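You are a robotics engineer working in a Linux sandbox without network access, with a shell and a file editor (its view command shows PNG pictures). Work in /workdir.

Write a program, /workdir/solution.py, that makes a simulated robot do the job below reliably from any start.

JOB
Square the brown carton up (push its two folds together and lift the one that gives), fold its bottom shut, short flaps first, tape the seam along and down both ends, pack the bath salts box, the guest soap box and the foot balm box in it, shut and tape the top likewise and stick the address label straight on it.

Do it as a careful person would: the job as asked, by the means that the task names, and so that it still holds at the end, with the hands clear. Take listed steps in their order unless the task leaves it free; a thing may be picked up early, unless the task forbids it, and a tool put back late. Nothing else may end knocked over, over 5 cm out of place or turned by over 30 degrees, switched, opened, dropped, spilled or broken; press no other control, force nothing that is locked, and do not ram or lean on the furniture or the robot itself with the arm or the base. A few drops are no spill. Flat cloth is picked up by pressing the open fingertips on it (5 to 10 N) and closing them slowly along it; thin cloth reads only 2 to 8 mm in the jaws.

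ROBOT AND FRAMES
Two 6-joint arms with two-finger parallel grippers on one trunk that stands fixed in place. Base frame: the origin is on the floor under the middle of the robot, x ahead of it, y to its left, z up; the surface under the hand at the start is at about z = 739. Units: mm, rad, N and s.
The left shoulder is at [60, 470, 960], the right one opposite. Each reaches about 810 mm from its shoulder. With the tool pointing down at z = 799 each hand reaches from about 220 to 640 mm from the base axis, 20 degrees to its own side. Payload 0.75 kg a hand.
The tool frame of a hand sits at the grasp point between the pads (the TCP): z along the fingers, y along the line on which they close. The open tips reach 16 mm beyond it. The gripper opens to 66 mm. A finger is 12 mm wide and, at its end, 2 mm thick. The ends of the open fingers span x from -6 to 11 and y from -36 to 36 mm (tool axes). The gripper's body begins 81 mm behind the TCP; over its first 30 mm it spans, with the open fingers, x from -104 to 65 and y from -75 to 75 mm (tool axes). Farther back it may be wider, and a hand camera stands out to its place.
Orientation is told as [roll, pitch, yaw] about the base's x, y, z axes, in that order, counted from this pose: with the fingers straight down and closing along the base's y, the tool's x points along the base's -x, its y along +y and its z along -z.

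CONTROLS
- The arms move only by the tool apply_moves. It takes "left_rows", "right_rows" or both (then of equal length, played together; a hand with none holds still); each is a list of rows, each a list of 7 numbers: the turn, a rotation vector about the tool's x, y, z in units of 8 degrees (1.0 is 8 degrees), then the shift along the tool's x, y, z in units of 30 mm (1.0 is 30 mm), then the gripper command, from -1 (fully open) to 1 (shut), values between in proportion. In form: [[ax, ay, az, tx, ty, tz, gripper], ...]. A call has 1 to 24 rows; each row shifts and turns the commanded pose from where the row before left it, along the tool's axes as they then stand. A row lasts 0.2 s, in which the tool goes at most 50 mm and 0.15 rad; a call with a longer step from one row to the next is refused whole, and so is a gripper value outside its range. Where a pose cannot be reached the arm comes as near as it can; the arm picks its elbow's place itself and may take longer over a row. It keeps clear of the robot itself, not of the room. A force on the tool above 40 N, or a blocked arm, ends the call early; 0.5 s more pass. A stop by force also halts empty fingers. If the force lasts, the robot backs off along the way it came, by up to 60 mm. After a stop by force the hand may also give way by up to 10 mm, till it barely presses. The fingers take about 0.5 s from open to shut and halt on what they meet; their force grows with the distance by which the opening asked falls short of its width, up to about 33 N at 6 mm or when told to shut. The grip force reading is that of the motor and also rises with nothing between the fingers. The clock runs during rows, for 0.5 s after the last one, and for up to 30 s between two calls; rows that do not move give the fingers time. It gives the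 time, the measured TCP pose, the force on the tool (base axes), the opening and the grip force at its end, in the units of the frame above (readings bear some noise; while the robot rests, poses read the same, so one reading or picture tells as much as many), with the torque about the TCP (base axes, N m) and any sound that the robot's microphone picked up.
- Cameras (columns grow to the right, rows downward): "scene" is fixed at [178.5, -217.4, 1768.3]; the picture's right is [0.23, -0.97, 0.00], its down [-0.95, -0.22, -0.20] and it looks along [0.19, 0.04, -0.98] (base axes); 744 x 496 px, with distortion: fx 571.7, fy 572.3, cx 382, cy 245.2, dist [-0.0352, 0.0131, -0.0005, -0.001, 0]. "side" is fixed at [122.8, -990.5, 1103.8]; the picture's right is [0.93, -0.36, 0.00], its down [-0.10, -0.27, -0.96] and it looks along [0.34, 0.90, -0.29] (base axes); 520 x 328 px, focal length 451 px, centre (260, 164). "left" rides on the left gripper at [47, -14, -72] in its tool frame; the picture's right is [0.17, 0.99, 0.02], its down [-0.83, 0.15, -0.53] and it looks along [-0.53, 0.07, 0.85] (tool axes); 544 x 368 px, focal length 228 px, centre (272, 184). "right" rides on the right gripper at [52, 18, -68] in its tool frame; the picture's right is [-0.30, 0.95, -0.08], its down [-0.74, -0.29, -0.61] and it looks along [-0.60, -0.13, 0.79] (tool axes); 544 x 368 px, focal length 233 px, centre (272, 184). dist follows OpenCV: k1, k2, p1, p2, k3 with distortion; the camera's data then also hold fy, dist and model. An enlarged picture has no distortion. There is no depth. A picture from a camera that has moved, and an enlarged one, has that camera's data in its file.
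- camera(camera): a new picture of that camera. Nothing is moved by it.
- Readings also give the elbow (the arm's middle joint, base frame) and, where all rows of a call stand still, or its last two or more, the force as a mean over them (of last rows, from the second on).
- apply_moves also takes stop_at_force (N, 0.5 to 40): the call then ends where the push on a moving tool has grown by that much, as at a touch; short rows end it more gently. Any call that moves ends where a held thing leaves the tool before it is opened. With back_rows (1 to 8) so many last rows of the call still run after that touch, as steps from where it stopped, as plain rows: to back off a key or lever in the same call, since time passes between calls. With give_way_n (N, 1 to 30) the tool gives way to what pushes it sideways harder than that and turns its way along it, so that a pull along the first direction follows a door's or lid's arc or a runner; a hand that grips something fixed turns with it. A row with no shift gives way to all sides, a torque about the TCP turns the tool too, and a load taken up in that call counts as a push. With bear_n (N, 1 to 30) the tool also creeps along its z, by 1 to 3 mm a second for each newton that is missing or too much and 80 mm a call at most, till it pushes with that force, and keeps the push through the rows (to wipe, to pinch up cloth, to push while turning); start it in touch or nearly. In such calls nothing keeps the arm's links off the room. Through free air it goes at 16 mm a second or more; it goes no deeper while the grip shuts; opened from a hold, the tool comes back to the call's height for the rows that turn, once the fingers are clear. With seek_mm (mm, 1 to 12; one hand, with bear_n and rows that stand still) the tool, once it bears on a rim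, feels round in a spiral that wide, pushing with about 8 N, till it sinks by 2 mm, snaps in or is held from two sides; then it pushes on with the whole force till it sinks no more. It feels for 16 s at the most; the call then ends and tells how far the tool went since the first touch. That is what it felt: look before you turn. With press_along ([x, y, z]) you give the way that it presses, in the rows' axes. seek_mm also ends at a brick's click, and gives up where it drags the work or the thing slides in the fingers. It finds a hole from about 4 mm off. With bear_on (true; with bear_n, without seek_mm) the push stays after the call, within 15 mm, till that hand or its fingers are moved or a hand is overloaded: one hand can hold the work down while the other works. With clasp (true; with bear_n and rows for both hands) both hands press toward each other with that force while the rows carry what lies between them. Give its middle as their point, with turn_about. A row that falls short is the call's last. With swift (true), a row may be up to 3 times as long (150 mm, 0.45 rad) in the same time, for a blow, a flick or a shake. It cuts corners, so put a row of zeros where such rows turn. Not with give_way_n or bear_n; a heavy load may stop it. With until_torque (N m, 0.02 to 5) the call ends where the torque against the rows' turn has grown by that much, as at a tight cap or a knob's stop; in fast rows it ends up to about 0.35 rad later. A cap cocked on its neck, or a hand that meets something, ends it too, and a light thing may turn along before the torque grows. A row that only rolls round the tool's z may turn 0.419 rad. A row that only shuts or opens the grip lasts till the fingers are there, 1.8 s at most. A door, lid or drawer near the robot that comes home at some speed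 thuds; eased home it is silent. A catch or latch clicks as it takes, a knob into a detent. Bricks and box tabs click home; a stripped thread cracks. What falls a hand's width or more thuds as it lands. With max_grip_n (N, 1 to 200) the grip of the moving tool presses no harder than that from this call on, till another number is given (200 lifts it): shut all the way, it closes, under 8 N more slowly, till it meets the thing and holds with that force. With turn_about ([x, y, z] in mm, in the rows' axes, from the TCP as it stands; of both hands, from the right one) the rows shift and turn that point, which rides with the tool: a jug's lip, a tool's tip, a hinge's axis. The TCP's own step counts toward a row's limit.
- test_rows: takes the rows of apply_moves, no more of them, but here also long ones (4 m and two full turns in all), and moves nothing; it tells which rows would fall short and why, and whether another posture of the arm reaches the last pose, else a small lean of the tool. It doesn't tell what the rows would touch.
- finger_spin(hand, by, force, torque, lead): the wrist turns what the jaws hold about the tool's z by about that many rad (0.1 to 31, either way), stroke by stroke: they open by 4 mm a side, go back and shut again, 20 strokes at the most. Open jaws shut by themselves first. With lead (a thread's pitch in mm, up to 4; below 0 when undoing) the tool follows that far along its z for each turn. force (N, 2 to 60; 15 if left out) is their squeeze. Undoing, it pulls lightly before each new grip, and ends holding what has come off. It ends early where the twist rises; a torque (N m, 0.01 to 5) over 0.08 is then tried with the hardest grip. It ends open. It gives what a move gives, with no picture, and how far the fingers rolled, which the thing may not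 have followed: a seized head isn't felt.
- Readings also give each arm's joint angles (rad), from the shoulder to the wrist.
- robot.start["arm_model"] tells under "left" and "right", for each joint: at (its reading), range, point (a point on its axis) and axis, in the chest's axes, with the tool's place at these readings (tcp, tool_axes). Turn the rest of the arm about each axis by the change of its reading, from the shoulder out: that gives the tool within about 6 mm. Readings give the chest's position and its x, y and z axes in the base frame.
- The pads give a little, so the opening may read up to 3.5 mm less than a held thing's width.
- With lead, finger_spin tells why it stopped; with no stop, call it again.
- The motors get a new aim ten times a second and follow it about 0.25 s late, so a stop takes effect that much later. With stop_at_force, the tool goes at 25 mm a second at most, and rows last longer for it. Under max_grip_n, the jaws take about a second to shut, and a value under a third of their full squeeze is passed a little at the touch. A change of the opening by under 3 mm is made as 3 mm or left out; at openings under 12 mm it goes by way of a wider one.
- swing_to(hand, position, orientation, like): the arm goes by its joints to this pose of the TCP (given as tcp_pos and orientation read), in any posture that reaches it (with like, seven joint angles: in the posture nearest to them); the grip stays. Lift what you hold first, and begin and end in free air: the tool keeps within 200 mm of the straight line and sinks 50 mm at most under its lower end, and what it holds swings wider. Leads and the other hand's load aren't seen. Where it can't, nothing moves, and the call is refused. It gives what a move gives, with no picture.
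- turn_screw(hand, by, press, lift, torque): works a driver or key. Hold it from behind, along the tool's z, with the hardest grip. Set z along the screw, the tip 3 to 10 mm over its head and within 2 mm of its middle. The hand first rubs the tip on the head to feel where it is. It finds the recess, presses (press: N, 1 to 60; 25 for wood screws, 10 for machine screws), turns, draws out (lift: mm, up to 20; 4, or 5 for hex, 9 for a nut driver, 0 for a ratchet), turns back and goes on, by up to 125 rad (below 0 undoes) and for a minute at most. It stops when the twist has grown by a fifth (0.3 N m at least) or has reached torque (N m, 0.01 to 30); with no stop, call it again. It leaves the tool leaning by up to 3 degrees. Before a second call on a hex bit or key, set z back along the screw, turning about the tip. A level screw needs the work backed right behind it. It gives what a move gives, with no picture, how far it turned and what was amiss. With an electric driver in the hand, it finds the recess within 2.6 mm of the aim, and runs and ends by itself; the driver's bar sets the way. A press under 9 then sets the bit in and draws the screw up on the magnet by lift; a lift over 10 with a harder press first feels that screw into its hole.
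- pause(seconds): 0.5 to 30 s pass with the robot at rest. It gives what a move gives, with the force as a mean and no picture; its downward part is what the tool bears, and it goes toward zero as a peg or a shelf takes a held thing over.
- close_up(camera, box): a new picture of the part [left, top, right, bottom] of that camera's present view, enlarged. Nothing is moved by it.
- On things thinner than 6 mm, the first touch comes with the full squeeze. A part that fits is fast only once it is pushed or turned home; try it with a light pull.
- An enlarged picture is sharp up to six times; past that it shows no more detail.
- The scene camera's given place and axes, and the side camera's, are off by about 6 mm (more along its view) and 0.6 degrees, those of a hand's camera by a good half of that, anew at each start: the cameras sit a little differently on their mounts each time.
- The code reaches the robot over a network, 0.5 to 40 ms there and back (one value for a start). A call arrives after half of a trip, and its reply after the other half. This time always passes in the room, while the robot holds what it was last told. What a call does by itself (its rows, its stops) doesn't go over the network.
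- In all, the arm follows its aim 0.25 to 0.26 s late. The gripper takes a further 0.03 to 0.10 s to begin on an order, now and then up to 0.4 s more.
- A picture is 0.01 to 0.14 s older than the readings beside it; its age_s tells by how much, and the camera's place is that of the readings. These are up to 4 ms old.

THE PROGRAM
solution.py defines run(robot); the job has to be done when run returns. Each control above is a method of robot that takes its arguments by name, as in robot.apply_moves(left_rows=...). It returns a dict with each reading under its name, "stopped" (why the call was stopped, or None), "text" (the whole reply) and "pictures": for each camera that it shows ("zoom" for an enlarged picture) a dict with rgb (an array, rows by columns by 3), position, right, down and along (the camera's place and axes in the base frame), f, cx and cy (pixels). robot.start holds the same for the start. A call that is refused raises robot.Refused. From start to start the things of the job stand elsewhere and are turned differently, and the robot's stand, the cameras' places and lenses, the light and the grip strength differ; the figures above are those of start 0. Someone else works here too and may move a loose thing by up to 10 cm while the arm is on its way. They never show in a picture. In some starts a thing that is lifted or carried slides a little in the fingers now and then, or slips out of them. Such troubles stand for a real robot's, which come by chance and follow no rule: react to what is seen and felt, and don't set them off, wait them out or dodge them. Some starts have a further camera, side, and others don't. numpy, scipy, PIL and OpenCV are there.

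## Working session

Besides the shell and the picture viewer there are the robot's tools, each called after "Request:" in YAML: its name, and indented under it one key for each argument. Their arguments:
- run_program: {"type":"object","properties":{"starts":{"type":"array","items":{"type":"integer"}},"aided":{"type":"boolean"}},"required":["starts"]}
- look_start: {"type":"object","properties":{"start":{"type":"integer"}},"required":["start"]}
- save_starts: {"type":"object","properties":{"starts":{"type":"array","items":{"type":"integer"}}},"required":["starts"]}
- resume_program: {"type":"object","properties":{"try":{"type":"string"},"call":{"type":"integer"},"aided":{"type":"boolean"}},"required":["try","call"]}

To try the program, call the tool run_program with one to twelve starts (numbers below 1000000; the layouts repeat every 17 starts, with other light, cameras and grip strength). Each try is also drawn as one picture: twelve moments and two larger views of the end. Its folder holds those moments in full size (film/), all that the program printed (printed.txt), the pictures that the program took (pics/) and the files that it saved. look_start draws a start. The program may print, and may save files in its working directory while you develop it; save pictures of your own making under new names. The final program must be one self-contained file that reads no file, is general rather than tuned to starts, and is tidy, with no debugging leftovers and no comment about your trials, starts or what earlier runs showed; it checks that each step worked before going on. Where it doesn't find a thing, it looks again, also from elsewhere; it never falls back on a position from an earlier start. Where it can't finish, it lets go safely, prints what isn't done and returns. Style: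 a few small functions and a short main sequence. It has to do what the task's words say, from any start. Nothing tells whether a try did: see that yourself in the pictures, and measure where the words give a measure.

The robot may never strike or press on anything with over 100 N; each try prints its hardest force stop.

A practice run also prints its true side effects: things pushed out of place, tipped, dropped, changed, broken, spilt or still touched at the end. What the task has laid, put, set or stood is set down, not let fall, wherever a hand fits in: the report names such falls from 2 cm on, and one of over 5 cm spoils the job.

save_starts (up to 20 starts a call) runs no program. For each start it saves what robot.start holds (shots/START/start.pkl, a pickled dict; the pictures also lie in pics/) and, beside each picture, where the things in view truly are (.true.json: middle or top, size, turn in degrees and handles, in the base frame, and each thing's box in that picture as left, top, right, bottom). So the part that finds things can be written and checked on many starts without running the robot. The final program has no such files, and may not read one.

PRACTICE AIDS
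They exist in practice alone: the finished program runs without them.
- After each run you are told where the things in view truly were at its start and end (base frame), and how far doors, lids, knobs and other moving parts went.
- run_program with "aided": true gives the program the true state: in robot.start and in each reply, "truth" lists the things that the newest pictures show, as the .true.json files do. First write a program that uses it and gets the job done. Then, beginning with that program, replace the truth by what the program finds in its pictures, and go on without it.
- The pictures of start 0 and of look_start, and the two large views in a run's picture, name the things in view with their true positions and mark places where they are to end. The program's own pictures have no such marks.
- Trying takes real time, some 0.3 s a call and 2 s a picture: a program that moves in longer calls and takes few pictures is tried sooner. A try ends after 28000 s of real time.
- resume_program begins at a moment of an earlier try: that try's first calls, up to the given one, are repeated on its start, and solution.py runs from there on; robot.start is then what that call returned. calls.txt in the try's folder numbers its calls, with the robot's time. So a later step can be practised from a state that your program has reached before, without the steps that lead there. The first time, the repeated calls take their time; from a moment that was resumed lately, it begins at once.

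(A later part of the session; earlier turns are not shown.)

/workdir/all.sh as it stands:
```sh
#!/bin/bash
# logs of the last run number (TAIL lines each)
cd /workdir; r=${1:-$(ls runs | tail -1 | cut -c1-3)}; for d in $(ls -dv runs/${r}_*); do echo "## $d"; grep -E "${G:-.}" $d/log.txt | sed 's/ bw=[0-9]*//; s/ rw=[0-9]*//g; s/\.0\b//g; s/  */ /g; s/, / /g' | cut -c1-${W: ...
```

Request:
run_program:
  starts: [22,34,35,37,38,40,41,45,46,47,48,49]
  aided: true

```text
start 22: the program ran to its end; ended at 1681 s after 829 calls; force stops 0; side effects: none; picture: runs/114_start22/film.png
truly, at the start (base frame, mm): brown carton middle [502.0, -165.0, 736.0], turned -89.0 degrees; bath salts box middle [459.0, 61.0, 754.0], turned 167.0 degrees; brown carton inside top [457.0, -166.0, 812.0], turned -89.0 degrees; guest soap box middle [629.0, 200.0, 749.0], turned -11.0 degrees; foot balm box middle [427.0, 206.0, 752.0], turned 76.0 degrees; address label middle [619.0, 83.0, 809.0], turned -106.0 degrees; brown carton front bottom flap middle [413.0, -167.0, 736.0], turned to 0.0 degrees (shut 90.0, open 0.0); brown carton left bottom flap middle [416.0, -132.0, 742.0], turned to 0.0 degrees (shut 90.0, open 0.0); brown carton back bottom flap middle [417.0, -317.0, 745.0], turned to 0.0 degrees (shut 90.0, open 0.0); brown carton left wall middle [501.0, -130.0, 742.0], turned to 2.0 degrees (shut 90.0, open 0.0); brown carton right bottom flap middle [421.0, -352.0, 738.0], turned to -0.0 degrees (shut 90.0, open 0.0); brown carton back wall middle [505.0, -315.0, 745.0], turned to 178.0 degrees (shut 90.0, open 0.0); brown carton right wall middle [506.0, -350.0, 738.0], turned to 2.0 degrees (shut 90.0, open 0.0); brown carton left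 top flap middle [586.0, -128.0, 742.0], turned to 0.0 degrees (shut 90.0, open 0.0); brown carton front top flap middle [591.0, -163.0, 736.0], turned to 0.0 degrees (shut 90.0, open 0.0); brown carton back top flap middle [594.0, -313.0, 745.0], turned to 0.0 degrees (shut 90.0, open 0.0)
truly, at the end (base frame, mm): brown carton middle [492.0, -92.0, 786.0], turned -48.0 degrees; bath salts box middle [439.0, -139.0, 793.0], turned -135.0 degrees; brown carton inside top [435.0, -143.0, 742.0], turned -48.0 degrees; guest soap box middle [438.0, -106.0, 755.0], turned -136.0 degrees; foot balm box middle [473.0, -142.0, 758.0], turned 45.0 degrees; address label middle [459.0, -136.0, 839.0], turned -138.0 degrees; red tape gun middle [488.0, -556.0, 763.0], turned -48.0 degrees
truly, parts that move: brown carton front bottom flap turns from 90 (shut) to 0 (open) degrees: 0 at the start, -0.2 to 90.4 on the way, 90 at the end; brown carton left bottom flap turns from 90 (shut) to 0 (open) degrees: 0 at the start, -0.6 to 155 on the way, 89.7 at the end; brown carton back bottom flap turns from 90 (shut) to 0 (open) degrees: 0 at the start, -4.3 to 90.4 on the way, 90 at the end; brown carton left wall turns from 90 (shut) to 0 (open) degrees: 2 at the start, 2 to 135 on the way, 87.7 at the end; brown carton right bottom flap turns from 90 (shut) to 0 (open) degrees: -0 at the start, -0.9 to 152.3 on the way, 89.7 at the end; brown carton back wall turns from 90 (shut) to 0 (open) degrees: 178 at the start, 45 to 178 on the way, 92.3 at the end; brown carton right wall turns from 90 (shut) to 0 (open) degrees: 2 at the start, 2 to 135 on the way, 87.7 at the end; brown carton left top flap turns from 90 (shut) to 0 (open) degrees: 0 at the start, -1.5 to 153.6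 on the way, 91.9 at the end

start 34: the program ran to its end; ended at 1479 s after 728 calls; force stops 0; side effects: none; picture: runs/114_start34/film.png
truly, at the start (base frame, mm): brown carton middle [380.0, -240.0, 741.0], turned -55.0 degrees; bath salts box middle [356.0, 133.0, 757.0], turned 112.0 degrees; brown carton inside top [344.0, -265.0, 817.0], turned -55.0 degrees; guest soap box middle [286.0, -2.0, 753.0], turned -20.0 degrees; foot balm box middle [250.0, 121.0, 755.0], turned -87.0 degrees; address label middle [499.0, 56.0, 814.0], turned -52.0 degrees; brown carton back wall middle [466.0, -363.0, 750.0], turned to 178.0 degrees (shut 90.0, open 0.0); brown carton back top flap middle [539.0, -312.0, 750.0], turned to 0.0 degrees (shut 90.0, open 0.0); brown carton back bottom flap middle [393.0, -413.0, 750.0], turned to 0.0 degrees (shut 90.0, open 0.0); brown carton right bottom flap middle [416.0, -440.0, 743.0], turned to -0.0 degrees (shut 90.0, open 0.0); label feeder middle [519.0, 72.0, 776.0], turned -52.0 degrees; red tape gun middle [458.0, -566.0, 768.0], turned 3.0 degrees; brown carton front top flap middle [453.0, -189.0, 741.0], turned to 0.0 degrees (shut 90.0, open 0.0); brown carton left wall middle [360.0, -211.0, 747.0], turned to 2.0 degrees (shut 90.0, open 0.0); brown carton front bottom flap middle [307.0, -290.0, 741.0], turned to 0.0 degrees (shut 90.0, open 0.0); brown carton left top flap middle [430.0, -162.0, 747.0], turned to 0.0 degrees (shut 90.0, open 0.0)
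truly, at the end (base frame, mm): brown carton middle [405.0, -212.0, 791.0], turned -66.0 degrees; bath salts box middle [345.0, -243.0, 793.0], turned -155.0 degrees; brown carton inside top [334.0, -243.0, 747.0], turned -66.0 degrees; guest soap box middle [351.0, -207.0, 759.0], turned 25.0 degrees; foot balm box middle [372.0, -258.0, 761.0], turned -154.0 degrees; address label middle [362.0, -244.0, 844.0], turned -156.0 degrees; red tape gun middle [460.0, -567.0, 768.0], turned 3.0 degrees
truly, parts that move: brown carton back wall turns from 90 (shut) to 0 (open) degrees: 178 at the start, 45 to 178 on the way, 91.4 at the end; brown carton back top flap turns from 90 (shut) to 0 (open) degrees: 0 at the start, -0.6 to 90.4 on the way, 90.3 at the end; brown carton back bottom flap turns from 90 (shut) to 0 (open) degrees: 0 at the start, -4.4 to 90.4 on the way, 90 at the end; brown carton right bottom flap turns from 90 (shut) to 0 (open) degrees: -0 at the start, -0 to 153.1 on the way, 89.7 at the end; brown carton front top flap turns from 90 (shut) to 0 (open) degrees: 0 at the start, -0.3 to 90.4 on the way, 90.3 at the end; brown carton left wall turns from 90 (shut) to 0 (open) degrees: 2 at the start, 2 to 135 on the way, 88.6 at the end; brown carton front bottom flap turns from 90 (shut) to 0 (open) degrees: 0 at the start, -0.2 to 90.4 on the way, 90 at the end; brown carton left top flap turns from 90 (shut) to 0 (open) degrees: 0 at the start, -0.2 to 150.3 on the way, 90 at the end

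start 35: the program ran to its end; ended at 1559 s after 767 calls; force stops 0; side effects: none; picture: runs/114_start35/film.png
truly, at the start (base frame, mm): brown carton middle [407.0, -114.0, 734.0], turned -80.0 degrees; bath salts box middle [464.0, 259.0, 751.0], turned -79.0 degrees; brown carton inside top [363.0, -122.0, 811.0], turned -80.0 degrees; guest soap box middle [323.0, 57.0, 746.0], turned 39.0 degrees; foot balm box middle [342.0, 286.0, 749.0], turned -147.0 degrees; address label middle [554.0, 130.0, 807.0], turned -88.0 degrees; brown carton left bottom flap middle [318.0, -94.0, 740.0], turned to 0.0 degrees (shut 90.0, open 0.0); brown carton front bottom flap middle [320.0, -129.0, 734.0], turned to 0.0 degrees (shut 90.0, open 0.0); brown carton left wall middle [401.0, -79.0, 740.0], turned to 2.0 degrees (shut 90.0, open 0.0); brown carton left top flap middle [485.0, -65.0, 740.0], turned to 0.0 degrees (shut 90.0, open 0.0); brown carton back bottom flap middle [345.0, -277.0, 743.0], turned to 0.0 degrees (shut 90.0, open 0.0); brown carton front top flap middle [495.0, -99.0, 734.0], turned to 0.0 degrees (shut 90.0, open 0.0); brown carton back wall middle [433.0, -262.0, 743.0], turned to 178.0 degrees (shut 90.0, open 0.0); brown carton right bottom flap middle [355.0, -311.0, 737.0], turned to -0.0 degrees (shut 90.0, open 0.0); brown carton right wall middle [439.0, -297.0, 737.0], turned to 2.0 degrees (shut 90.0, open 0.0); brown carton back top flap middle [520.0, -247.0, 743.0], turned to 0.0 degrees (shut 90.0, open 0.0)
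truly, at the end (base frame, mm): brown carton middle [471.0, -106.0, 785.0], turned -50.0 degrees; bath salts box middle [418.0, -154.0, 788.0], turned -139.0 degrees; brown carton inside top [412.0, -155.0, 740.0], turned -50.0 degrees; guest soap box middle [417.0, -120.0, 752.0], turned -139.0 degrees; foot balm box middle [447.0, -161.0, 755.0], turned -139.0 degrees; address label middle [435.0, -147.0, 837.0], turned -141.0 degrees; red tape gun middle [477.0, -504.0, 761.0], turned 19.0 degrees
truly, parts that move: brown carton left bottom flap turns from 90 (shut) to 0 (open) degrees: 0 at the start, 0 to 149.6 on the way, 89.7 at the end; brown carton front bottom flap turns from 90 (shut) to 0 (open) degrees: 0 at the start, -0.1 to 90.3 on the way, 90 at the end; brown carton left wall turns from 90 (shut) to 0 (open) degrees: 2 at the start, 2 to 135 on the way, 88.5 at the end; brown carton left top flap turns from 90 (shut) to 0 (open) degrees: 0 at the start, -0.4 to 150.8 on the way, 91.5 at the end; brown carton back bottom flap turns from 90 (shut) to 0 (open) degrees: 0 at the start, -5.1 to 90.3 on the way, 90 at the end; brown carton front top flap turns from 90 (shut) to 0 (open) degrees: 0 at the start, -0.8 to 90.4 on the way, 90.4 at the end; brown carton back wall turns from 90 (shut) to 0 (open) degrees: 178 at the start, 45 to 178 on the way, 91.5 at the end; brown carton right bottom flap turns from 90 (shut) to 0 (open) degrees: -0 at the start, -0.4 to 150 on the way, 89.7 at the end

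start 37: the program ran to its end; ended at 888 s after 436 calls; force stops 2, the hardest at 40 N; side effects: none; picture: runs/114_start37/film.png
truly, at the start (base frame, mm): brown carton middle [444.0, -147.0, 742.0], turned -68.0 degrees; bath salts box middle [385.0, 63.0, 761.0], turned -149.0 degrees; brown carton inside top [402.0, -164.0, 819.0], turned -68.0 degrees; guest soap box middle [384.0, 227.0, 756.0], turned -3.0 degrees; foot balm box middle [259.0, 169.0, 759.0], turned -47.0 degrees; address label middle [525.0, 125.0, 815.0], turned -76.0 degrees; brown carton left bottom flap middle [352.0, -146.0, 749.0], turned to 0.0 degrees (shut 90.0, open 0.0); brown carton front bottom flap middle [361.0, -180.0, 742.0], turned to 0.0 degrees (shut 90.0, open 0.0); brown carton left wall middle [431.0, -115.0, 749.0], turned to 2.0 degrees (shut 90.0, open 0.0); brown carton back bottom flap middle [417.0, -319.0, 751.0], turned to 0.0 degrees (shut 90.0, open 0.0); brown carton left top flap middle [509.0, -83.0, 749.0], turned to 0.0 degrees (shut 90.0, open 0.0); brown carton front top flap middle [526.0, -114.0, 742.0], turned to 0.0 degrees (shut 90.0, open 0.0); brown carton back wall middle [499.0, -286.0, 751.0], turned to 178.0 degrees (shut 90.0, open 0.0); brown carton right bottom flap middle [433.0, -351.0, 745.0], turned to -0.0 degrees (shut 90.0, open 0.0); brown carton right wall middle [512.0, -319.0, 745.0], turned to 2.0 degrees (shut 90.0, open 0.0); label feeder middle [550.0, 131.0, 778.0], turned -76.0 degrees
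truly, at the end (base frame, mm): brown carton middle [291.0, -34.0, 867.0], turned -11.0 degrees; bath salts box middle [379.0, 325.0, 761.0], turned -179.0 degrees; brown carton inside top [305.0, 41.0, 911.0], turned -11.0 degrees; guest soap box middle [384.0, 227.0, 756.0], turned -3.0 degrees; foot balm box middle [259.0, 170.0, 759.0], turned -47.0 degrees; address label middle [525.0, 125.0, 815.0], turned -76.0 degrees; red tape gun middle [566.0, -615.0, 769.0], turned 0.0 degrees
truly, parts that move: brown carton left bottom flap turns from 90 (shut) to 0 (open) degrees: 0 at the start, -1.2 to 149.4 on the way, 89.9 at the end; brown carton front bottom flap turns from 90 (shut) to 0 (open) degrees: 0 at the start, -0.1 to 90.3 on the way, 90.2 at the end; brown carton left wall turns from 90 (shut) to 0 (open) degrees: 2 at the start, 2 to 135 on the way, 87.4 at the end; brown carton back bottom flap turns from 90 (shut) to 0 (open) degrees: 0 at the start, -3.6 to 90.3 on the way, 90.2 at the end; brown carton left top flap turns from 90 (shut) to 0 (open) degrees: 0 at the start, 0 to 0.4 on the way, 0.4 at the end; brown carton front top flap turns from 90 (shut) to 0 (open) degrees: 0 at the start, 0 to 3.3 on the way, 0.2 at the end; brown carton back wall turns from 90 (shut) to 0 (open) degrees: 178 at the start, 45 to 178 on the way, 92.6 at the end; brown carton right bottom flap turns from 90 (shut) to 0 (open) degrees: -0 at the start, -0 to 150.5 on the way, 89.9 at the end

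start 38: the program ran to its end; ended at 1266 s after 623 calls; force stops 0; side effects: none; picture: runs/114_start38/film.png
truly, at the start (base frame, mm): brown carton middle [484.0, -166.0, 743.0], turned -125.0 degrees; bath salts box middle [356.0, 174.0, 763.0], turned -98.0 degrees; brown carton inside top [448.0, -141.0, 820.0], turned -125.0 degrees; guest soap box middle [463.0, 300.0, 758.0], turned 178.0 degrees; foot balm box middle [367.0, 39.0, 761.0], turned -101.0 degrees; address label middle [503.0, 50.0, 817.0], turned -100.0 degrees; label feeder middle [529.0, 46.0, 779.0], turned -100.0 degrees; brown carton back bottom flap middle [325.0, -238.0, 752.0], turned to 0.0 degrees (shut 90.0, open 0.0); brown carton back wall middle [398.0, -289.0, 752.0], turned to 178.0 degrees (shut 90.0, open 0.0); brown carton right bottom flap middle [308.0, -269.0, 746.0], turned to -0.0 degrees (shut 90.0, open 0.0); brown carton right wall middle [378.0, -318.0, 746.0], turned to 2.0 degrees (shut 90.0, open 0.0); brown carton front bottom flap middle [412.0, -115.0, 743.0], turned to 0.0 degrees (shut 90.0, open 0.0); brown carton left bottom flap middle [435.0, -89.0, 750.0], turned to 0.0 degrees (shut 90.0, open 0.0); brown carton back top flap middle [470.0, -340.0, 752.0], turned to 0.0 degrees (shut 90.0, open 0.0); brown carton left wall middle [505.0, -138.0, 750.0], turned to 2.0 degrees (shut 90.0, open 0.0); brown carton right top flap middle [447.0, -367.0, 746.0], turned to -0.0 degrees (shut 90.0, open 0.0)
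truly, at the end (base frame, mm): brown carton middle [464.0, -113.0, 794.0], turned -53.0 degrees; bath salts box middle [412.0, -158.0, 805.0], turned -141.0 degrees; brown carton inside top [403.0, -160.0, 749.0], turned -53.0 degrees; guest soap box middle [412.0, -122.0, 764.0], turned 38.0 degrees; foot balm box middle [447.0, -165.0, 767.0], turned -141.0 degrees; address label middle [426.0, -153.0, 846.0], turned -143.0 degrees; red tape gun middle [437.0, -537.0, 770.0], turned -44.0 degrees
truly, parts that move: brown carton back bottom flap turns from 90 (shut) to 0 (open) degrees: 0 at the start, -3 to 90.3 on the way, 90 at the end; brown carton back wall turns from 90 (shut) to 0 (open) degrees: 178 at the start, 45 to 178 on the way, 91.3 at the end; brown carton right bottom flap turns from 90 (shut) to 0 (open) degrees: -0 at the start, -0.6 to 150.3 on the way, 89.7 at the end; brown carton right wall turns from 90 (shut) to 0 (open) degrees: 2 at the start, 2 to 135 on the way, 88.7 at the end; brown carton front bottom flap turns from 90 (shut) to 0 (open) degrees: 0 at the start, -0.1 to 90.3 on the way, 90 at the end; brown carton left bottom flap turns from 90 (shut) to 0 (open) degrees: 0 at the start, 0 to 149.2 on the way, 89.7 at the end; brown carton back top flap turns from 90 (shut) to 0 (open) degrees: 0 at the start, 0 to 90.4 on the way, 90.3 at the end; brown carton left wall turns from 90 (shut) to 0 (open) degrees: 2 at the start, 2 to 135 on the way, 88.7 at the end

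start 40: the program ran to its end; ended at 1329 s after 638 calls; force stops 0; side effects: none; picture: runs/114_start40/film.png
truly, at the start (base frame, mm): brown carton middle [452.0, -114.0, 748.0], turned -101.0 degrees; bath salts box middle [458.0, 103.0, 766.0], turned 2.0 degrees; brown carton inside top [408.0, -105.0, 825.0], turned -101.0 degrees; guest soap box middle [444.0, 351.0, 761.0], turned 78.0 degrees; foot balm box middle [525.0, 187.0, 764.0], turned 13.0 degrees; address label middle [653.0, 134.0, 822.0], turned -60.0 degrees; brown carton left bottom flap middle [376.0, -63.0, 755.0], turned to 0.0 degrees (shut 90.0, open 0.0); brown carton front bottom flap middle [365.0, -96.0, 748.0], turned to 0.0 degrees (shut 90.0, open 0.0); brown carton left wall middle [459.0, -79.0, 755.0], turned to 2.0 degrees (shut 90.0, open 0.0); brown carton back bottom flap middle [335.0, -243.0, 757.0], turned to 0.0 degrees (shut 90.0, open 0.0); brown carton back wall middle [422.0, -261.0, 757.0], turned to 178.0 degrees (shut 90.0, open 0.0); brown carton right bottom flap middle [332.0, -278.0, 751.0], turned to -0.0 degrees (shut 90.0, open 0.0); brown carton left top flap middle [542.0, -96.0, 755.0], turned to 0.0 degrees (shut 90.0, open 0.0); brown carton front top flap middle [539.0, -132.0, 748.0], turned to 0.0 degrees (shut 90.0, open 0.0); brown carton back top flap middle [509.0, -278.0, 757.0], turned to 0.0 degrees (shut 90.0, open 0.0); label feeder middle [676.0, 147.0, 784.0], turned -60.0 degrees
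truly, at the end (base frame, mm): brown carton middle [479.0, -117.0, 799.0], turned -54.0 degrees; bath salts box middle [424.0, -161.0, 803.0], turned 38.0 degrees; brown carton inside top [417.0, -163.0, 754.0], turned -54.0 degrees; guest soap box middle [426.0, -129.0, 767.0], turned 37.0 degrees; foot balm box middle [455.0, -169.0, 770.0], turned 38.0 degrees; address label middle [441.0, -158.0, 851.0], turned -143.0 degrees; red tape gun middle [525.0, -490.0, 775.0], turned -12.0 degrees
truly, parts that move: brown carton left bottom flap turns from 90 (shut) to 0 (open) degrees: 0 at the start, 0 to 148.6 on the way, 89.7 at the end; brown carton front bottom flap turns from 90 (shut) to 0 (open) degrees: 0 at the start, -0.1 to 90.3 on the way, 90 at the end; brown carton left wall turns from 90 (shut) to 0 (open) degrees: 2 at the start, 2 to 135 on the way, 88.1 at the end; brown carton back bottom flap turns from 90 (shut) to 0 (open) degrees: 0 at the start, -4.3 to 90.3 on the way, 90 at the end; brown carton back wall turns from 90 (shut) to 0 (open) degrees: 178 at the start, 45 to 178 on the way, 91.9 at the end; brown carton right bottom flap turns from 90 (shut) to 0 (open) degrees: -0 at the start, -0.4 to 150.5 on the way, 89.7 at the end; brown carton left top flap turns from 90 (shut) to 0 (open) degrees: 0 at the start, -0.1 to 149.7 on the way, 90 at the end; brown carton front top flap turns from 90 (shut) to 0 (open) degrees: 0 at the start, -0.5 to 90.3 on the way, 90.3 at the end

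start 41: the program ran to its end; ended at 854 s after 439 calls; force stops 0; side effects: none; picture: runs/114_start41/film.png
truly, at the start (base frame, mm): brown carton middle [434.0, -194.0, 733.0], turned -83.0 degrees; bath salts box middle [392.0, 104.0, 750.0], turned -117.0 degrees; brown carton inside top [390.0, -200.0, 810.0], turned -83.0 degrees; guest soap box middle [255.0, 130.0, 745.0], turned 160.0 degrees; foot balm box middle [461.0, 235.0, 748.0], turned 50.0 degrees; address label middle [550.0, 89.0, 806.0], turned -101.0 degrees; label feeder middle [575.0, 85.0, 769.0], turned -101.0 degrees; brown carton left bottom flap middle [346.0, -170.0, 739.0], turned to 0.0 degrees (shut 90.0, open 0.0); brown carton front bottom flap middle [346.0, -205.0, 733.0], turned to 0.0 degrees (shut 90.0, open 0.0); brown carton left wall middle [430.0, -160.0, 739.0], turned to 2.0 degrees (shut 90.0, open 0.0); brown carton back bottom flap middle [364.0, -354.0, 742.0], turned to 0.0 degrees (shut 90.0, open 0.0); brown carton left top flap middle [514.0, -149.0, 739.0], turned to 0.0 degrees (shut 90.0, open 0.0); brown carton front top flap middle [522.0, -184.0, 733.0], turned to 0.0 degrees (shut 90.0, open 0.0); brown carton back wall middle [453.0, -343.0, 742.0], turned to 178.0 degrees (shut 90.0, open 0.0); brown carton right bottom flap middle [372.0, -388.0, 735.0], turned to -0.0 degrees (shut 90.0, open 0.0); brown carton right wall middle [457.0, -378.0, 735.0], turned to 2.0 degrees (shut 90.0, open 0.0)
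truly, at the end (base frame, mm): brown carton middle [467.0, -115.0, 783.0], turned -51.0 degrees; bath salts box middle [413.0, -163.0, 788.0], turned -139.0 degrees; brown carton inside top [407.0, -163.0, 739.0], turned -51.0 degrees; guest soap box middle [408.0, -125.0, 752.0], turned 39.0 degrees; foot balm box middle [441.0, -175.0, 755.0], turned 39.0 degrees; address label middle [550.0, 89.0, 806.0], turned -101.0 degrees
truly, parts that move: brown carton left bottom flap turns from 90 (shut) to 0 (open) degrees: 0 at the start, -0.3 to 152.5 on the way, 90 at the end; brown carton front bottom flap turns from 90 (shut) to 0 (open) degrees: 0 at the start, -0.1 to 90.4 on the way, 90.3 at the end; brown carton left wall turns from 90 (shut) to 0 (open) degrees: 2 at the start, 2 to 135 on the way, 87.9 at the end; brown carton back bottom flap turns from 90 (shut) to 0 (open) degrees: 0 at the start, -4.1 to 90.3 on the way, 90.3 at the end; brown carton left top flap turns from 90 (shut) to 0 (open) degrees: 0 at the start, -0.1 to 0 on the way, -0.1 at the end; brown carton front top flap turns from 90 (shut) to 0 (open) degrees: 0 at the start, -0.2 to 3.1 on the way, 0.9 at the end; brown carton back wall turns from 90 (shut) to 0 (open) degrees: 178 at the start, 45 to 178 on the way, 92.1 at the end; brown carton right bottom flap turns from 90 (shut) to 0 (open) degrees: -0 at the start, -0.1 to 147.9 on the way, 90 at the end

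start 45: the program ran to its end; ended at 121 s after 60 calls; force stops 0; side effects: none; picture: runs/114_start45/film.png
truly, at the start (base frame, mm): brown carton middle [336.0, -249.0, 732.0], turned -101.0 degrees; bath salts box middle [402.0, -29.0, 750.0], turned 160.0 degrees; brown carton inside top [293.0, -241.0, 809.0], turned -101.0 degrees; guest soap box middle [421.0, 235.0, 745.0], turned -19.0 degrees; foot balm box middle [350.0, 124.0, 748.0], turned -23.0 degrees; address label middle [570.0, -74.0, 806.0], turned -67.0 degrees; brown carton left wall middle [343.0, -215.0, 739.0], turned to 2.0 degrees (shut 90.0, open 0.0); brown carton left top flap middle [427.0, -232.0, 739.0], turned to 0.0 degrees (shut 90.0, open 0.0); brown carton front top flap middle [424.0, -267.0, 732.0], turned to 0.0 degrees (shut 90.0, open 0.0); brown carton back wall middle [307.0, -396.0, 741.0], turned to 178.0 degrees (shut 90.0, open 0.0); brown carton back top flap middle [394.0, -414.0, 741.0], turned to 0.0 degrees (shut 90.0, open 0.0); brown carton left bottom flap middle [260.0, -198.0, 739.0], turned to 0.0 degrees (shut 90.0, open 0.0); brown carton front bottom flap middle [249.0, -232.0, 732.0], turned to 0.0 degrees (shut 90.0, open 0.0); brown carton back bottom flap middle [220.0, -379.0, 741.0], turned to 0.0 degrees (shut 90.0, open 0.0); label feeder middle [594.0, -64.0, 768.0], turned -67.0 degrees; red tape gun middle [354.0, -632.0, 759.0], turned 3.0 degrees
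truly, at the end (base frame, mm): brown carton middle [336.0, -249.0, 732.0], turned -101.0 degrees; bath salts box middle [402.0, -29.0, 750.0], turned 160.0 degrees; brown carton inside top [293.0, -241.0, 809.0], turned -101.0 degrees; guest soap box middle [421.0, 235.0, 745.0], turned -19.0 degrees; foot balm box middle [350.0, 124.0, 748.0], turned -23.0 degrees; address label middle [570.0, -74.0, 806.0], turned -67.0 degrees; red tape gun middle [354.0, -632.0, 759.0], turned 3.0 degrees; brown carton right top flap middle [383.0, -448.0, 735.0], turned to -0.0 degrees (shut 90.0, open 0.0)
truly, parts that move: brown carton left wall turns from 90 (shut) to 0 (open) degrees: 2 at the start, 2 to 2 on the way, 2 at the end; brown carton left top flap turns from 90 (shut) to 0 (open) degrees: 0 at the start, 0 to 0 on the way, 0 at the end; brown carton front top flap turns from 90 (shut) to 0 (open) degrees: 0 at the start, 0 to 0 on the way, 0 at the end; brown carton back wall turns from 90 (shut) to 0 (open) degrees: 178 at the start, 178 to 178 on the way, 178 at the end; brown carton back top flap turns from 90 (shut) to 0 (open) degrees: 0 at the start, 0 to 0 on the way, 0 at the end; brown carton left bottom flap turns from 90 (shut) to 0 (open) degrees: 0 at the start, 0 to 0 on the way, 0 at the end; brown carton front bottom flap turns from 90 (shut) to 0 (open) degrees: 0 at the start, 0 to 0 on the way, 0 at the end; brown carton back bottom flap turns from 90 (shut) to 0 (open) degrees: 0 at the start, 0 to 0 on the way, 0 at the end

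start 46: the program ran to its end; ended at 1428 s after 699 calls; force stops 3, the hardest at 40 N; side effects: none; picture: runs/114_start46/film.png
truly, at the start (base frame, mm): brown carton middle [442.0, -58.0, 732.0], turned -80.0 degrees; bath salts box middle [410.0, 303.0, 750.0], turned -78.0 degrees; brown carton inside top [398.0, -66.0, 809.0], turned -80.0 degrees; guest soap box middle [420.0, 168.0, 745.0], turned 175.0 degrees; foot balm box middle [647.0, 329.0, 748.0], turned 118.0 degrees; address label middle [581.0, 201.0, 806.0], turned -95.0 degrees; brown carton left bottom flap middle [352.0, -39.0, 739.0], turned to 0.0 degrees (shut 90.0, open 0.0); brown carton front bottom flap middle [355.0, -74.0, 732.0], turned to 0.0 degrees (shut 90.0, open 0.0); brown carton left wall middle [436.0, -24.0, 739.0], turned to 2.0 degrees (shut 90.0, open 0.0); brown carton back bottom flap middle [381.0, -222.0, 741.0], turned to 0.0 degrees (shut 90.0, open 0.0); brown carton left top flap middle [520.0, -9.0, 739.0], turned to 0.0 degrees (shut 90.0, open 0.0); brown carton front top flap middle [530.0, -43.0, 732.0], turned to 0.0 degrees (shut 90.0, open 0.0); brown carton back wall middle [469.0, -206.0, 741.0], turned to 178.0 degrees (shut 90.0, open 0.0); brown carton right bottom flap middle [391.0, -256.0, 735.0], turned to -0.0 degrees (shut 90.0, open 0.0); brown carton right wall middle [475.0, -241.0, 735.0], turned to 2.0 degrees (shut 90.0, open 0.0); brown carton back top flap middle [556.0, -190.0, 741.0], turned to 0.0 degrees (shut 90.0, open 0.0)
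truly, at the end (base frame, mm): brown carton middle [472.0, -97.0, 783.0], turned -51.0 degrees; bath salts box middle [433.0, -137.0, 789.0], turned -139.0 degrees; brown carton inside top [411.0, -146.0, 742.0], turned -51.0 degrees; guest soap box middle [421.0, -108.0, 753.0], turned 42.0 degrees; address label middle [444.0, -142.0, 841.0], turned -141.0 degrees
truly, parts that move: brown carton left bottom flap turns from 90 (shut) to 0 (open) degrees: 0 at the start, -0.1 to 150.4 on the way, 89.6 at the end; brown carton front bottom flap turns from 90 (shut) to 0 (open) degrees: 0 at the start, -0.1 to 90.3 on the way, 87.2 at the end; brown carton left wall turns from 90 (shut) to 0 (open) degrees: 2 at the start, 2 to 135 on the way, 87.4 at the end; brown carton back bottom flap turns from 90 (shut) to 0 (open) degrees: 0 at the start, -4.3 to 90.3 on the way, 87.2 at the end; brown carton left top flap turns from 90 (shut) to 0 (open) degrees: 0 at the start, -0.2 to 160.4 on the way, 89.9 at the end; brown carton front top flap turns from 90 (shut) to 0 (open) degrees: 0 at the start, 0 to 90.4 on the way, 86.8 at the end; brown carton back wall turns from 90 (shut) to 0 (open) degrees: 178 at the start, 45 to 178 on the way, 92.6 at the end; brown carton right bottom flap turns from 90 (shut) to 0 (open) degrees: -0 at the start, -0 to 150.6 on the way, 89.6 at the end

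start 47: the program ran to its end; ended at 1283 s after 617 calls; force stops 0; side effects: none; picture: runs/114_start47/film.png
truly, at the start (base frame, mm): brown carton middle [388.0, -121.0, 735.0], turned -95.0 degrees; bath salts box middle [596.0, 294.0, 753.0], turned -7.0 degrees; brown carton inside top [344.0, -117.0, 812.0], turned -95.0 degrees; guest soap box middle [368.0, 133.0, 748.0], turned 150.0 degrees; foot balm box middle [485.0, 114.0, 751.0], turned 17.0 degrees; address label middle [632.0, 103.0, 808.0], turned -123.0 degrees; brown carton left bottom flap middle [307.0, -78.0, 742.0], turned to 0.0 degrees (shut 90.0, open 0.0); brown carton front bottom flap middle [300.0, -113.0, 735.0], turned to 0.0 degrees (shut 90.0, open 0.0); brown carton left wall middle [391.0, -86.0, 742.0], turned to 2.0 degrees (shut 90.0, open 0.0); brown carton back bottom flap middle [285.0, -262.0, 744.0], turned to 0.0 degrees (shut 90.0, open 0.0); brown carton back wall middle [374.0, -270.0, 744.0], turned to 178.0 degrees (shut 90.0, open 0.0); brown carton left top flap middle [476.0, -94.0, 742.0], turned to 0.0 degrees (shut 90.0, open 0.0); brown carton front top flap middle [476.0, -130.0, 735.0], turned to 0.0 degrees (shut 90.0, open 0.0); brown carton back top flap middle [462.0, -279.0, 744.0], turned to 0.0 degrees (shut 90.0, open 0.0); label feeder middle [654.0, 89.0, 771.0], turned -123.0 degrees
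truly, at the end (base frame, mm): brown carton middle [460.0, -110.0, 786.0], turned -52.0 degrees; bath salts box middle [407.0, -155.0, 792.0], turned -139.0 degrees; brown carton inside top [400.0, -157.0, 741.0], turned -52.0 degrees; guest soap box middle [407.0, -119.0, 754.0], turned 40.0 degrees; foot balm box middle [437.0, -163.0, 757.0], turned 41.0 degrees; address label middle [428.0, -158.0, 838.0], turned -144.0 degrees; red tape gun middle [503.0, -491.0, 762.0], turned -38.0 degrees
truly, parts that move: brown carton left bottom flap turns from 90 (shut) to 0 (open) degrees: 0 at the start, -0.3 to 152.4 on the way, 89.7 at the end; brown carton front bottom flap turns from 90 (shut) to 0 (open) degrees: 0 at the start, -0.1 to 90.4 on the way, 90 at the end; brown carton left wall turns from 90 (shut) to 0 (open) degrees: 2 at the start, 2 to 135 on the way, 87.5 at the end; brown carton back bottom flap turns from 90 (shut) to 0 (open) degrees: 0 at the start, -5 to 90.4 on the way, 90 at the end; brown carton back wall turns from 90 (shut) to 0 (open) degrees: 178 at the start, 45 to 178 on the way, 92.5 at the end; brown carton left top flap turns from 90 (shut) to 0 (open) degrees: 0 at the start, -1.1 to 151 on the way, 90.7 at the end; brown carton front top flap turns from 90 (shut) to 0 (open) degrees: 0 at the start, -0.3 to 90.4 on the way, 90.3 at the end; brown carton back top flap turns from 90 (shut) to 0 (open) degrees: 0 at the start, 0 to 90.4 on the way, 90.3 at the end

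start 48: the program ran to its end; ended at 1352 s after 670 calls; force stops 0; side effects: none; picture: runs/114_start48/film.png
truly, at the start (base frame, mm): bath salts box middle [341.0, 128.0, 750.0], turned 56.0 degrees; brown carton inside top [457.0, -233.0, 810.0], turned -115.0 degrees; guest soap box middle [366.0, 12.0, 745.0], turned -128.0 degrees; foot balm box middle [322.0, -102.0, 748.0], turned 116.0 degrees; address label middle [527.0, 10.0, 806.0], turned -55.0 degrees; brown carton back bottom flap middle [354.0, -350.0, 742.0], turned to 0.0 degrees (shut 90.0, open 0.0); brown carton front bottom flap middle [417.0, -214.0, 733.0], turned to 0.0 degrees (shut 90.0, open 0.0); brown carton left bottom flap middle [435.0, -184.0, 739.0], turned to 0.0 degrees (shut 90.0, open 0.0); brown carton back wall middle [434.0, -387.0, 742.0], turned to 178.0 degrees (shut 90.0, open 0.0); brown carton right bottom flap middle [342.0, -383.0, 736.0], turned to -0.0 degrees (shut 90.0, open 0.0); brown carton left wall middle [512.0, -220.0, 739.0], turned to 2.0 degrees (shut 90.0, open 0.0); brown carton back top flap middle [515.0, -425.0, 742.0], turned to 0.0 degrees (shut 90.0, open 0.0); brown carton front top flap middle [578.0, -289.0, 733.0], turned to 0.0 degrees (shut 90.0, open 0.0); brown carton left top flap middle [589.0, -256.0, 739.0], turned to 0.0 degrees (shut 90.0, open 0.0); label feeder middle [548.0, 25.0, 769.0], turned -55.0 degrees; carton leaflet middle [800.0, -291.0, 864.0], turned -70.0 degrees
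truly, at the end (base frame, mm): brown carton middle [342.0, -226.0, 858.0], turned -48.0 degrees; bath salts box middle [378.0, 248.0, 750.0], turned 0.0 degrees; brown carton inside top [399.0, -175.0, 902.0], turned -48.0 degrees; guest soap box middle [374.0, 148.0, 745.0], turned -179.0 degrees; foot balm box middle [254.0, 246.0, 748.0], turned 0.0 degrees; address label middle [527.0, 10.0, 806.0], turned -55.0 degrees; red tape gun middle [526.0, -658.0, 760.0], turned -15.0 degrees
truly, parts that move: brown carton back bottom flap turns from 90 (shut) to 0 (open) degrees: 0 at the start, -3.8 to 90.3 on the way, 90.3 at the end; brown carton front bottom flap turns from 90 (shut) to 0 (open) degrees: 0 at the start, -1.8 to 90.3 on the way, 90.2 at the end; brown carton left bottom flap turns from 90 (shut) to 0 (open) degrees: 0 at the start, -0.2 to 147.5 on the way, 90 at the end; brown carton back wall turns from 90 (shut) to 0 (open) degrees: 178 at the start, 45 to 178 on the way, 91.3 at the end; brown carton right bottom flap turns from 90 (shut) to 0 (open) degrees: -0 at the start, -0 to 149.1 on the way, 90 at the end; brown carton left wall turns from 90 (shut) to 0 (open) degrees: 2 at the start, 2 to 135 on the way, 88.7 at the end; brown carton back top flap turns from 90 (shut) to 0 (open) degrees: 0 at the start, 0 to 3.1 on the way, 0.2 at the end; brown carton front top flap turns from 90 (shut) to 0 (open) degrees: 0 at the start, 0 to 3.1 on the way, 1.6 at the end

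start 49: the program ran to its end; ended at 1390 s after 685 calls; force stops 0; side effects: none; picture: runs/114_start49/film.png
truly, at the start (base frame, mm): brown carton middle [371.0, -198.0, 732.0], turned -101.0 degrees; bath salts box middle [398.0, 194.0, 751.0], turned 121.0 degrees; brown carton inside top [327.0, -190.0, 809.0], turned -101.0 degrees; guest soap box middle [505.0, 144.0, 746.0], turned -143.0 degrees; foot balm box middle [484.0, -17.0, 749.0], turned -38.0 degrees; address label middle [618.0, 88.0, 806.0], turned -108.0 degrees; brown carton left bottom flap middle [294.0, -148.0, 739.0], turned to 0.0 degrees (shut 90.0, open 0.0); brown carton left wall middle [377.0, -164.0, 739.0], turned to 2.0 degrees (shut 90.0, open 0.0); brown carton front bottom flap middle [283.0, -181.0, 732.0], turned to 0.0 degrees (shut 90.0, open 0.0); brown carton left top flap middle [461.0, -180.0, 739.0], turned to 0.0 degrees (shut 90.0, open 0.0); brown carton front top flap middle [458.0, -215.0, 732.0], turned to 0.0 degrees (shut 90.0, open 0.0); brown carton back bottom flap middle [255.0, -329.0, 741.0], turned to 0.0 degrees (shut 90.0, open 0.0); brown carton back wall middle [342.0, -345.0, 741.0], turned to 178.0 degrees (shut 90.0, open 0.0); label feeder middle [643.0, 79.0, 768.0], turned -108.0 degrees; brown carton back top flap middle [429.0, -362.0, 741.0], turned to 0.0 degrees (shut 90.0, open 0.0)
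truly, at the end (base frame, mm): brown carton middle [454.0, -126.0, 783.0], turned -58.0 degrees; bath salts box middle [399.0, -167.0, 790.0], turned 35.0 degrees; brown carton inside top [389.0, -167.0, 738.0], turned -58.0 degrees; guest soap box middle [401.0, -136.0, 751.0], turned -146.0 degrees; foot balm box middle [428.0, -177.0, 755.0], turned -145.0 degrees; address label middle [414.0, -162.0, 835.0], turned -150.0 degrees; red tape gun middle [385.0, -596.0, 759.0], turned 32.0 degrees
truly, parts that move: brown carton left bottom flap turns from 90 (shut) to 0 (open) degrees: 0 at the start, -0.1 to 148.8 on the way, 89.7 at the end; brown carton left wall turns from 90 (shut) to 0 (open) degrees: 2 at the start, 2 to 135 on the way, 87.5 at the end; brown carton front bottom flap turns from 90 (shut) to 0 (open) degrees: 0 at the start, -0.1 to 90.3 on the way, 90 at the end; brown carton left top flap turns from 90 (shut) to 0 (open) degrees: 0 at the start, -0.6 to 151.5 on the way, 90.8 at the end; brown carton front top flap turns from 90 (shut) to 0 (open) degrees: 0 at the start, -0.3 to 90.3 on the way, 90.3 at the end; brown carton back bottom flap turns from 90 (shut) to 0 (open) degrees: 0 at the start, -3.7 to 90.3 on the way, 90 at the end; brown carton back wall turns from 90 (shut) to 0 (open) degrees: 178 at the start, 45 to 178 on the way, 92.5 at the end; brown carton back top flap turns from 90 (shut) to 0 (open) degrees: 0 at the start, 0 to 90.3 on the way, 90.2 at the end
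```

```bash
cd /workdir; G='== done [7]|Failed|Error|Mishap|MISHAP|shown|stopped|out of reach|leant|label|thud|NoRoom' TAIL=11 W=150 ./all.sh 114 | sed 's/np.float64//g'
```

```text
## runs/114_start22
[584] shown [(1) (0) (0.7142857142857143)]
[584] MISHAP shut_and_tape dev.Mishap: the tape does not cover the seam and both ends ['shut_and_tape']
[651] shown [(1) (0.2857142857142857) (1)]
[651] MISHAP shut_and_tape dev.Mishap: the tape does not cover the seam and both ends ['shut_and_tape']
[722] shown [(1) (0.2857142857142857) (1)]
[722] MISHAP shut_and_tape dev.Mishap: the tape does not cover the seam and both ends ['shut_and_tape']
[793] shown [(1) (1) (1)]
[806] label (array([-6.7 2.2 0. ]) (0.26771506038715276))
[828] label lies [ 8.1 -1. 0. ] -0
[828] == done 6 stick_label 
[829] == done 7 return_gun 
## runs/114_start34
[195] STOP ['stopped in row 1 (right hand): the held thing left the tool; the commanded pose is now the measured one']
[208] STOP ['stopped in row 1 (right hand): the held thing left the tool; the commanded pose is now the measured one']
[312] shown [(1) (1) (1)]
[514] STOP ['stopped in row 1 (right hand): the held thing left the tool; the commanded pose is now the measured one']
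[527] STOP ['stopped in row 1 (right hand): the held thing left the tool; the commanded pose is now the measured one']
[633] shown [(1) (1) (1)]
[705] label (array([-5.9 -4.8 0. ]) (-0.7420816561386476))
[727] label lies [9.7 0.6 0. ] 0.4
[727] == done 6 stick_label 
[728] == done 7 return_gun 
## runs/114_start35
[497] MISHAP fold_flaps dev.Mishap: the short flaps would not stay down ['fold_flaps' 'fold_short_flaps']
[522] STOP ['stopped in row 1 (right hand): the held thing left the tool; the commanded pose is now the measured one']
[527] MISHAP fold_flaps dev.Mishap: the short flaps would not stay down ['fold_flaps' 'fold_short_flaps']
[556] MISHAP fold_flaps dev.Mishap: the short flaps would not stay down ['fold_flaps' 'fold_short_flaps']
[593] STOP ['stopped in row 1 (right hand): the held thing left the tool; the commanded pose is now the measured one']
[599] MISHAP fold_flaps dev.Mishap: the short flaps would not stay down ['fold_flaps' 'fold_short_flaps']
[724] shown [(1) (1) (1)]
[737] label (array([-7.  0.2 0. ]) (0.7701276593239618))
[759] label lies [ 6.6 -1.6 0. ] -1.4
[759] == done 6 stick_label 
[767] == done 7 return_gun 
## runs/114_start37
[188] STOP ['stopped in row 1 (right hand): the held thing left the tool; the commanded pose is now the measured one']
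[289] shown [(1) (0) (0.7142857142857143)]
[289] MISHAP shut_and_tape dev.Mishap: the tape does not cover the seam and both ends ['shut_and_tape']
[346] STOP ['stopped in row 3 (right hand): the held thing left the tool; the commanded pose is now the measured one']
[346] MISHAP shut_and_tape dev.Mishap: a thing slipped out of the fingers ['shut_and_tape' 'tape_seam' 'put_gun' 'arrive' 'move' 'move' 'play']
[376] STOP ['stopped in row 4 (right hand): the force on the tool passed its limit at 40 N (the readings are from after the stop); the commanded pose 
[377] STOP ['stopped in row 5 (right hand): the force on the tool passed its limit at 40 N (the readings are from after the stop); the commanded pose 
[435] shown [(1) (1) (0.8571428571428571)]
 raise Failed("a place is out of reach")
dev.Failed: a place is out of reach
## runs/114_start38
[192] STOP ['stopped in row 1 (right hand): the held thing left the tool; the commanded pose is now the measured one']
[205] STOP ['stopped in row 1 (right hand): the held thing left the tool; the commanded pose is now the measured one']
[300] shown [(1) (1) (1)]
[302] STOP ["left hand out of reach approached as far as the arm can: row 15 (row 15: the arm can't take that pose from this posture; short by 36 mm a
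[400] STOP ['stopped in row 7 (left hand): the held thing left the tool; the commanded pose is now the measured one']
[400] MISHAP move_box dev.Mishap: a thing slipped out of the fingers ['move_box' 'pick_box' 'move' 'move' 'play']
[587] shown [(1) (1) (1)]
[600] label (array([-8.6 1.8 0. ]) (1.3204870006394138))
[622] label lies [ 6.5 -1.2 0. ] -0.5
[622] == done 6 stick_label 
[623] == done 7 return_gun 
## runs/114_start40
[136] STOP ["left hand out of reach approached as far as the arm can: row 7 (row 7: the arm can't take that pose from this posture; short by 26 mm and
[290] shown [(1) (1) (1)]
[487] STOP ['stopped in row 1 (right hand): the held thing left the tool; the commanded pose is now the measured one']
[535] STOP ["left hand out of reach approached as far as the arm can: row 12 (row 12: the arm can't take that pose from this posture; short by 33 mm a
[605] shown [(1) (1) (1)]
[616] label (array([-7.3 0.1 0. ]) (-0.3740581269268994))
[637] label lies [ 7.4 -1.6 0. ] 0.5
[637] == done 6 stick_label 
[638] == done 7 return_gun 
## runs/114_start41
[191] STOP ['stopped in row 1 (right hand): the held thing left the tool; the commanded pose is now the measured one']
[302] shown [(1) (1) (1)]
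 raise Failed(f"the {what} is not to be seen")
dev.Failed: the bath salts box is not to be seen
## runs/114_start45
 raise Failed(f"the {what} is not to be seen")
dev.Failed: the tape gun is not to be seen
## runs/114_start46
[292] shown [(1) (1) (0.7142857142857143)]
[292] MISHAP shut_and_tape dev.Mishap: the tape does not cover the seam and both ends ['shut_and_tape']
[359] shown [(1) (1) (1)]
[564] STOP ["left hand out of reach approached as far as the arm can: row 15 (row 15: the arm can't take that pose from this posture; short by 34 mm a
[612] STOP ['stopped in row 3 (right hand): the force on the tool passed its limit at 40 N (the readings are from after the stop); the commanded pose 
[613] STOP ['stopped in row 4 (right hand): the force on the tool passed its limit at 40 N (the readings are from after the stop); the commanded pose 
[663] shown [(1) (1) (1)]
[676] label (array([-11.9 -1.8 0. ]) (0.9929897490602735))
[698] label lies [15.4 1.2 0. ] 0.4
[698] == done 6 stick_label 
[699] == done 7 return_gun 
## runs/114_start47
[199] STOP ['stopped in row 1 (right hand): the held thing left the tool; the commanded pose is now the measured one']
[233] STOP ["left hand out of reach approached as far as the arm can: row 10 (row 10: the arm can't take that pose from this posture; short by 20 mm a
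[296] shown [(1) (1) (1)]
[468] STOP ['stopped in row 1 (right hand): the held thing left the tool; the commanded pose is now the measured one']
[481] STOP ['stopped in row 1 (right hand): the held thing left the tool; the commanded pose is now the measured one']
[505] STOP ["left hand out of reach approached as far as the arm can: row 13 (row 13: the arm can't take that pose from this posture; short by 30 mm a
[581] shown [(1) (1) (1)]
[593] label (array([-16.6 0.9 0. ]) (2.0893695414180335))
[616] label lies [14.9 -2.1 0. ] -2.5
[616] == done 6 stick_label 
[617] == done 7 return_gun 
## runs/114_start48
[367] shown [(0.7142857142857143) (1) (1)]
[367] MISHAP shut_and_tape dev.Mishap: the tape does not cover the seam and both ends ['shut_and_tape']
[440] shown [(0.7142857142857143) (1) (1)]
[440] MISHAP shut_and_tape dev.Mishap: the tape does not cover the seam and both ends ['shut_and_tape']
[514] shown [(0.7142857142857143) (1) (1)]
[514] MISHAP shut_and_tape dev.Mishap: the tape does not cover the seam and both ends ['shut_and_tape']
[590] shown [(0.7142857142857143) (1) (1)]
[590] MISHAP shut_and_tape dev.Mishap: the tape does not cover the seam and both ends ['shut_and_tape']
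[670] shown [(0.7142857142857143) (1) (1)]
 raise Mishap("the tape does not cover the seam and both ends")
dev.Mishap: the tape does not cover the seam and both ends
## runs/114_start49
[173] STOP ["left hand out of reach approached as far as the arm can: row 8 (row 8: the arm can't take that pose from this posture; short by 38 mm and
[330] shown [(1) (1) (1)]
[548] STOP ['stopped in row 1 (right hand): the held thing left the tool; the commanded pose is now the measured one']
[649] shown [(1) (1) (1)]
[662] label (array([-8.  1.5 0. ]) (3.280423511814503))
[684] label lies [ 6.4 -0.4 0. ] -2.8
[684] == done 6 stick_label 
[685] == done 7 return_gun 
```

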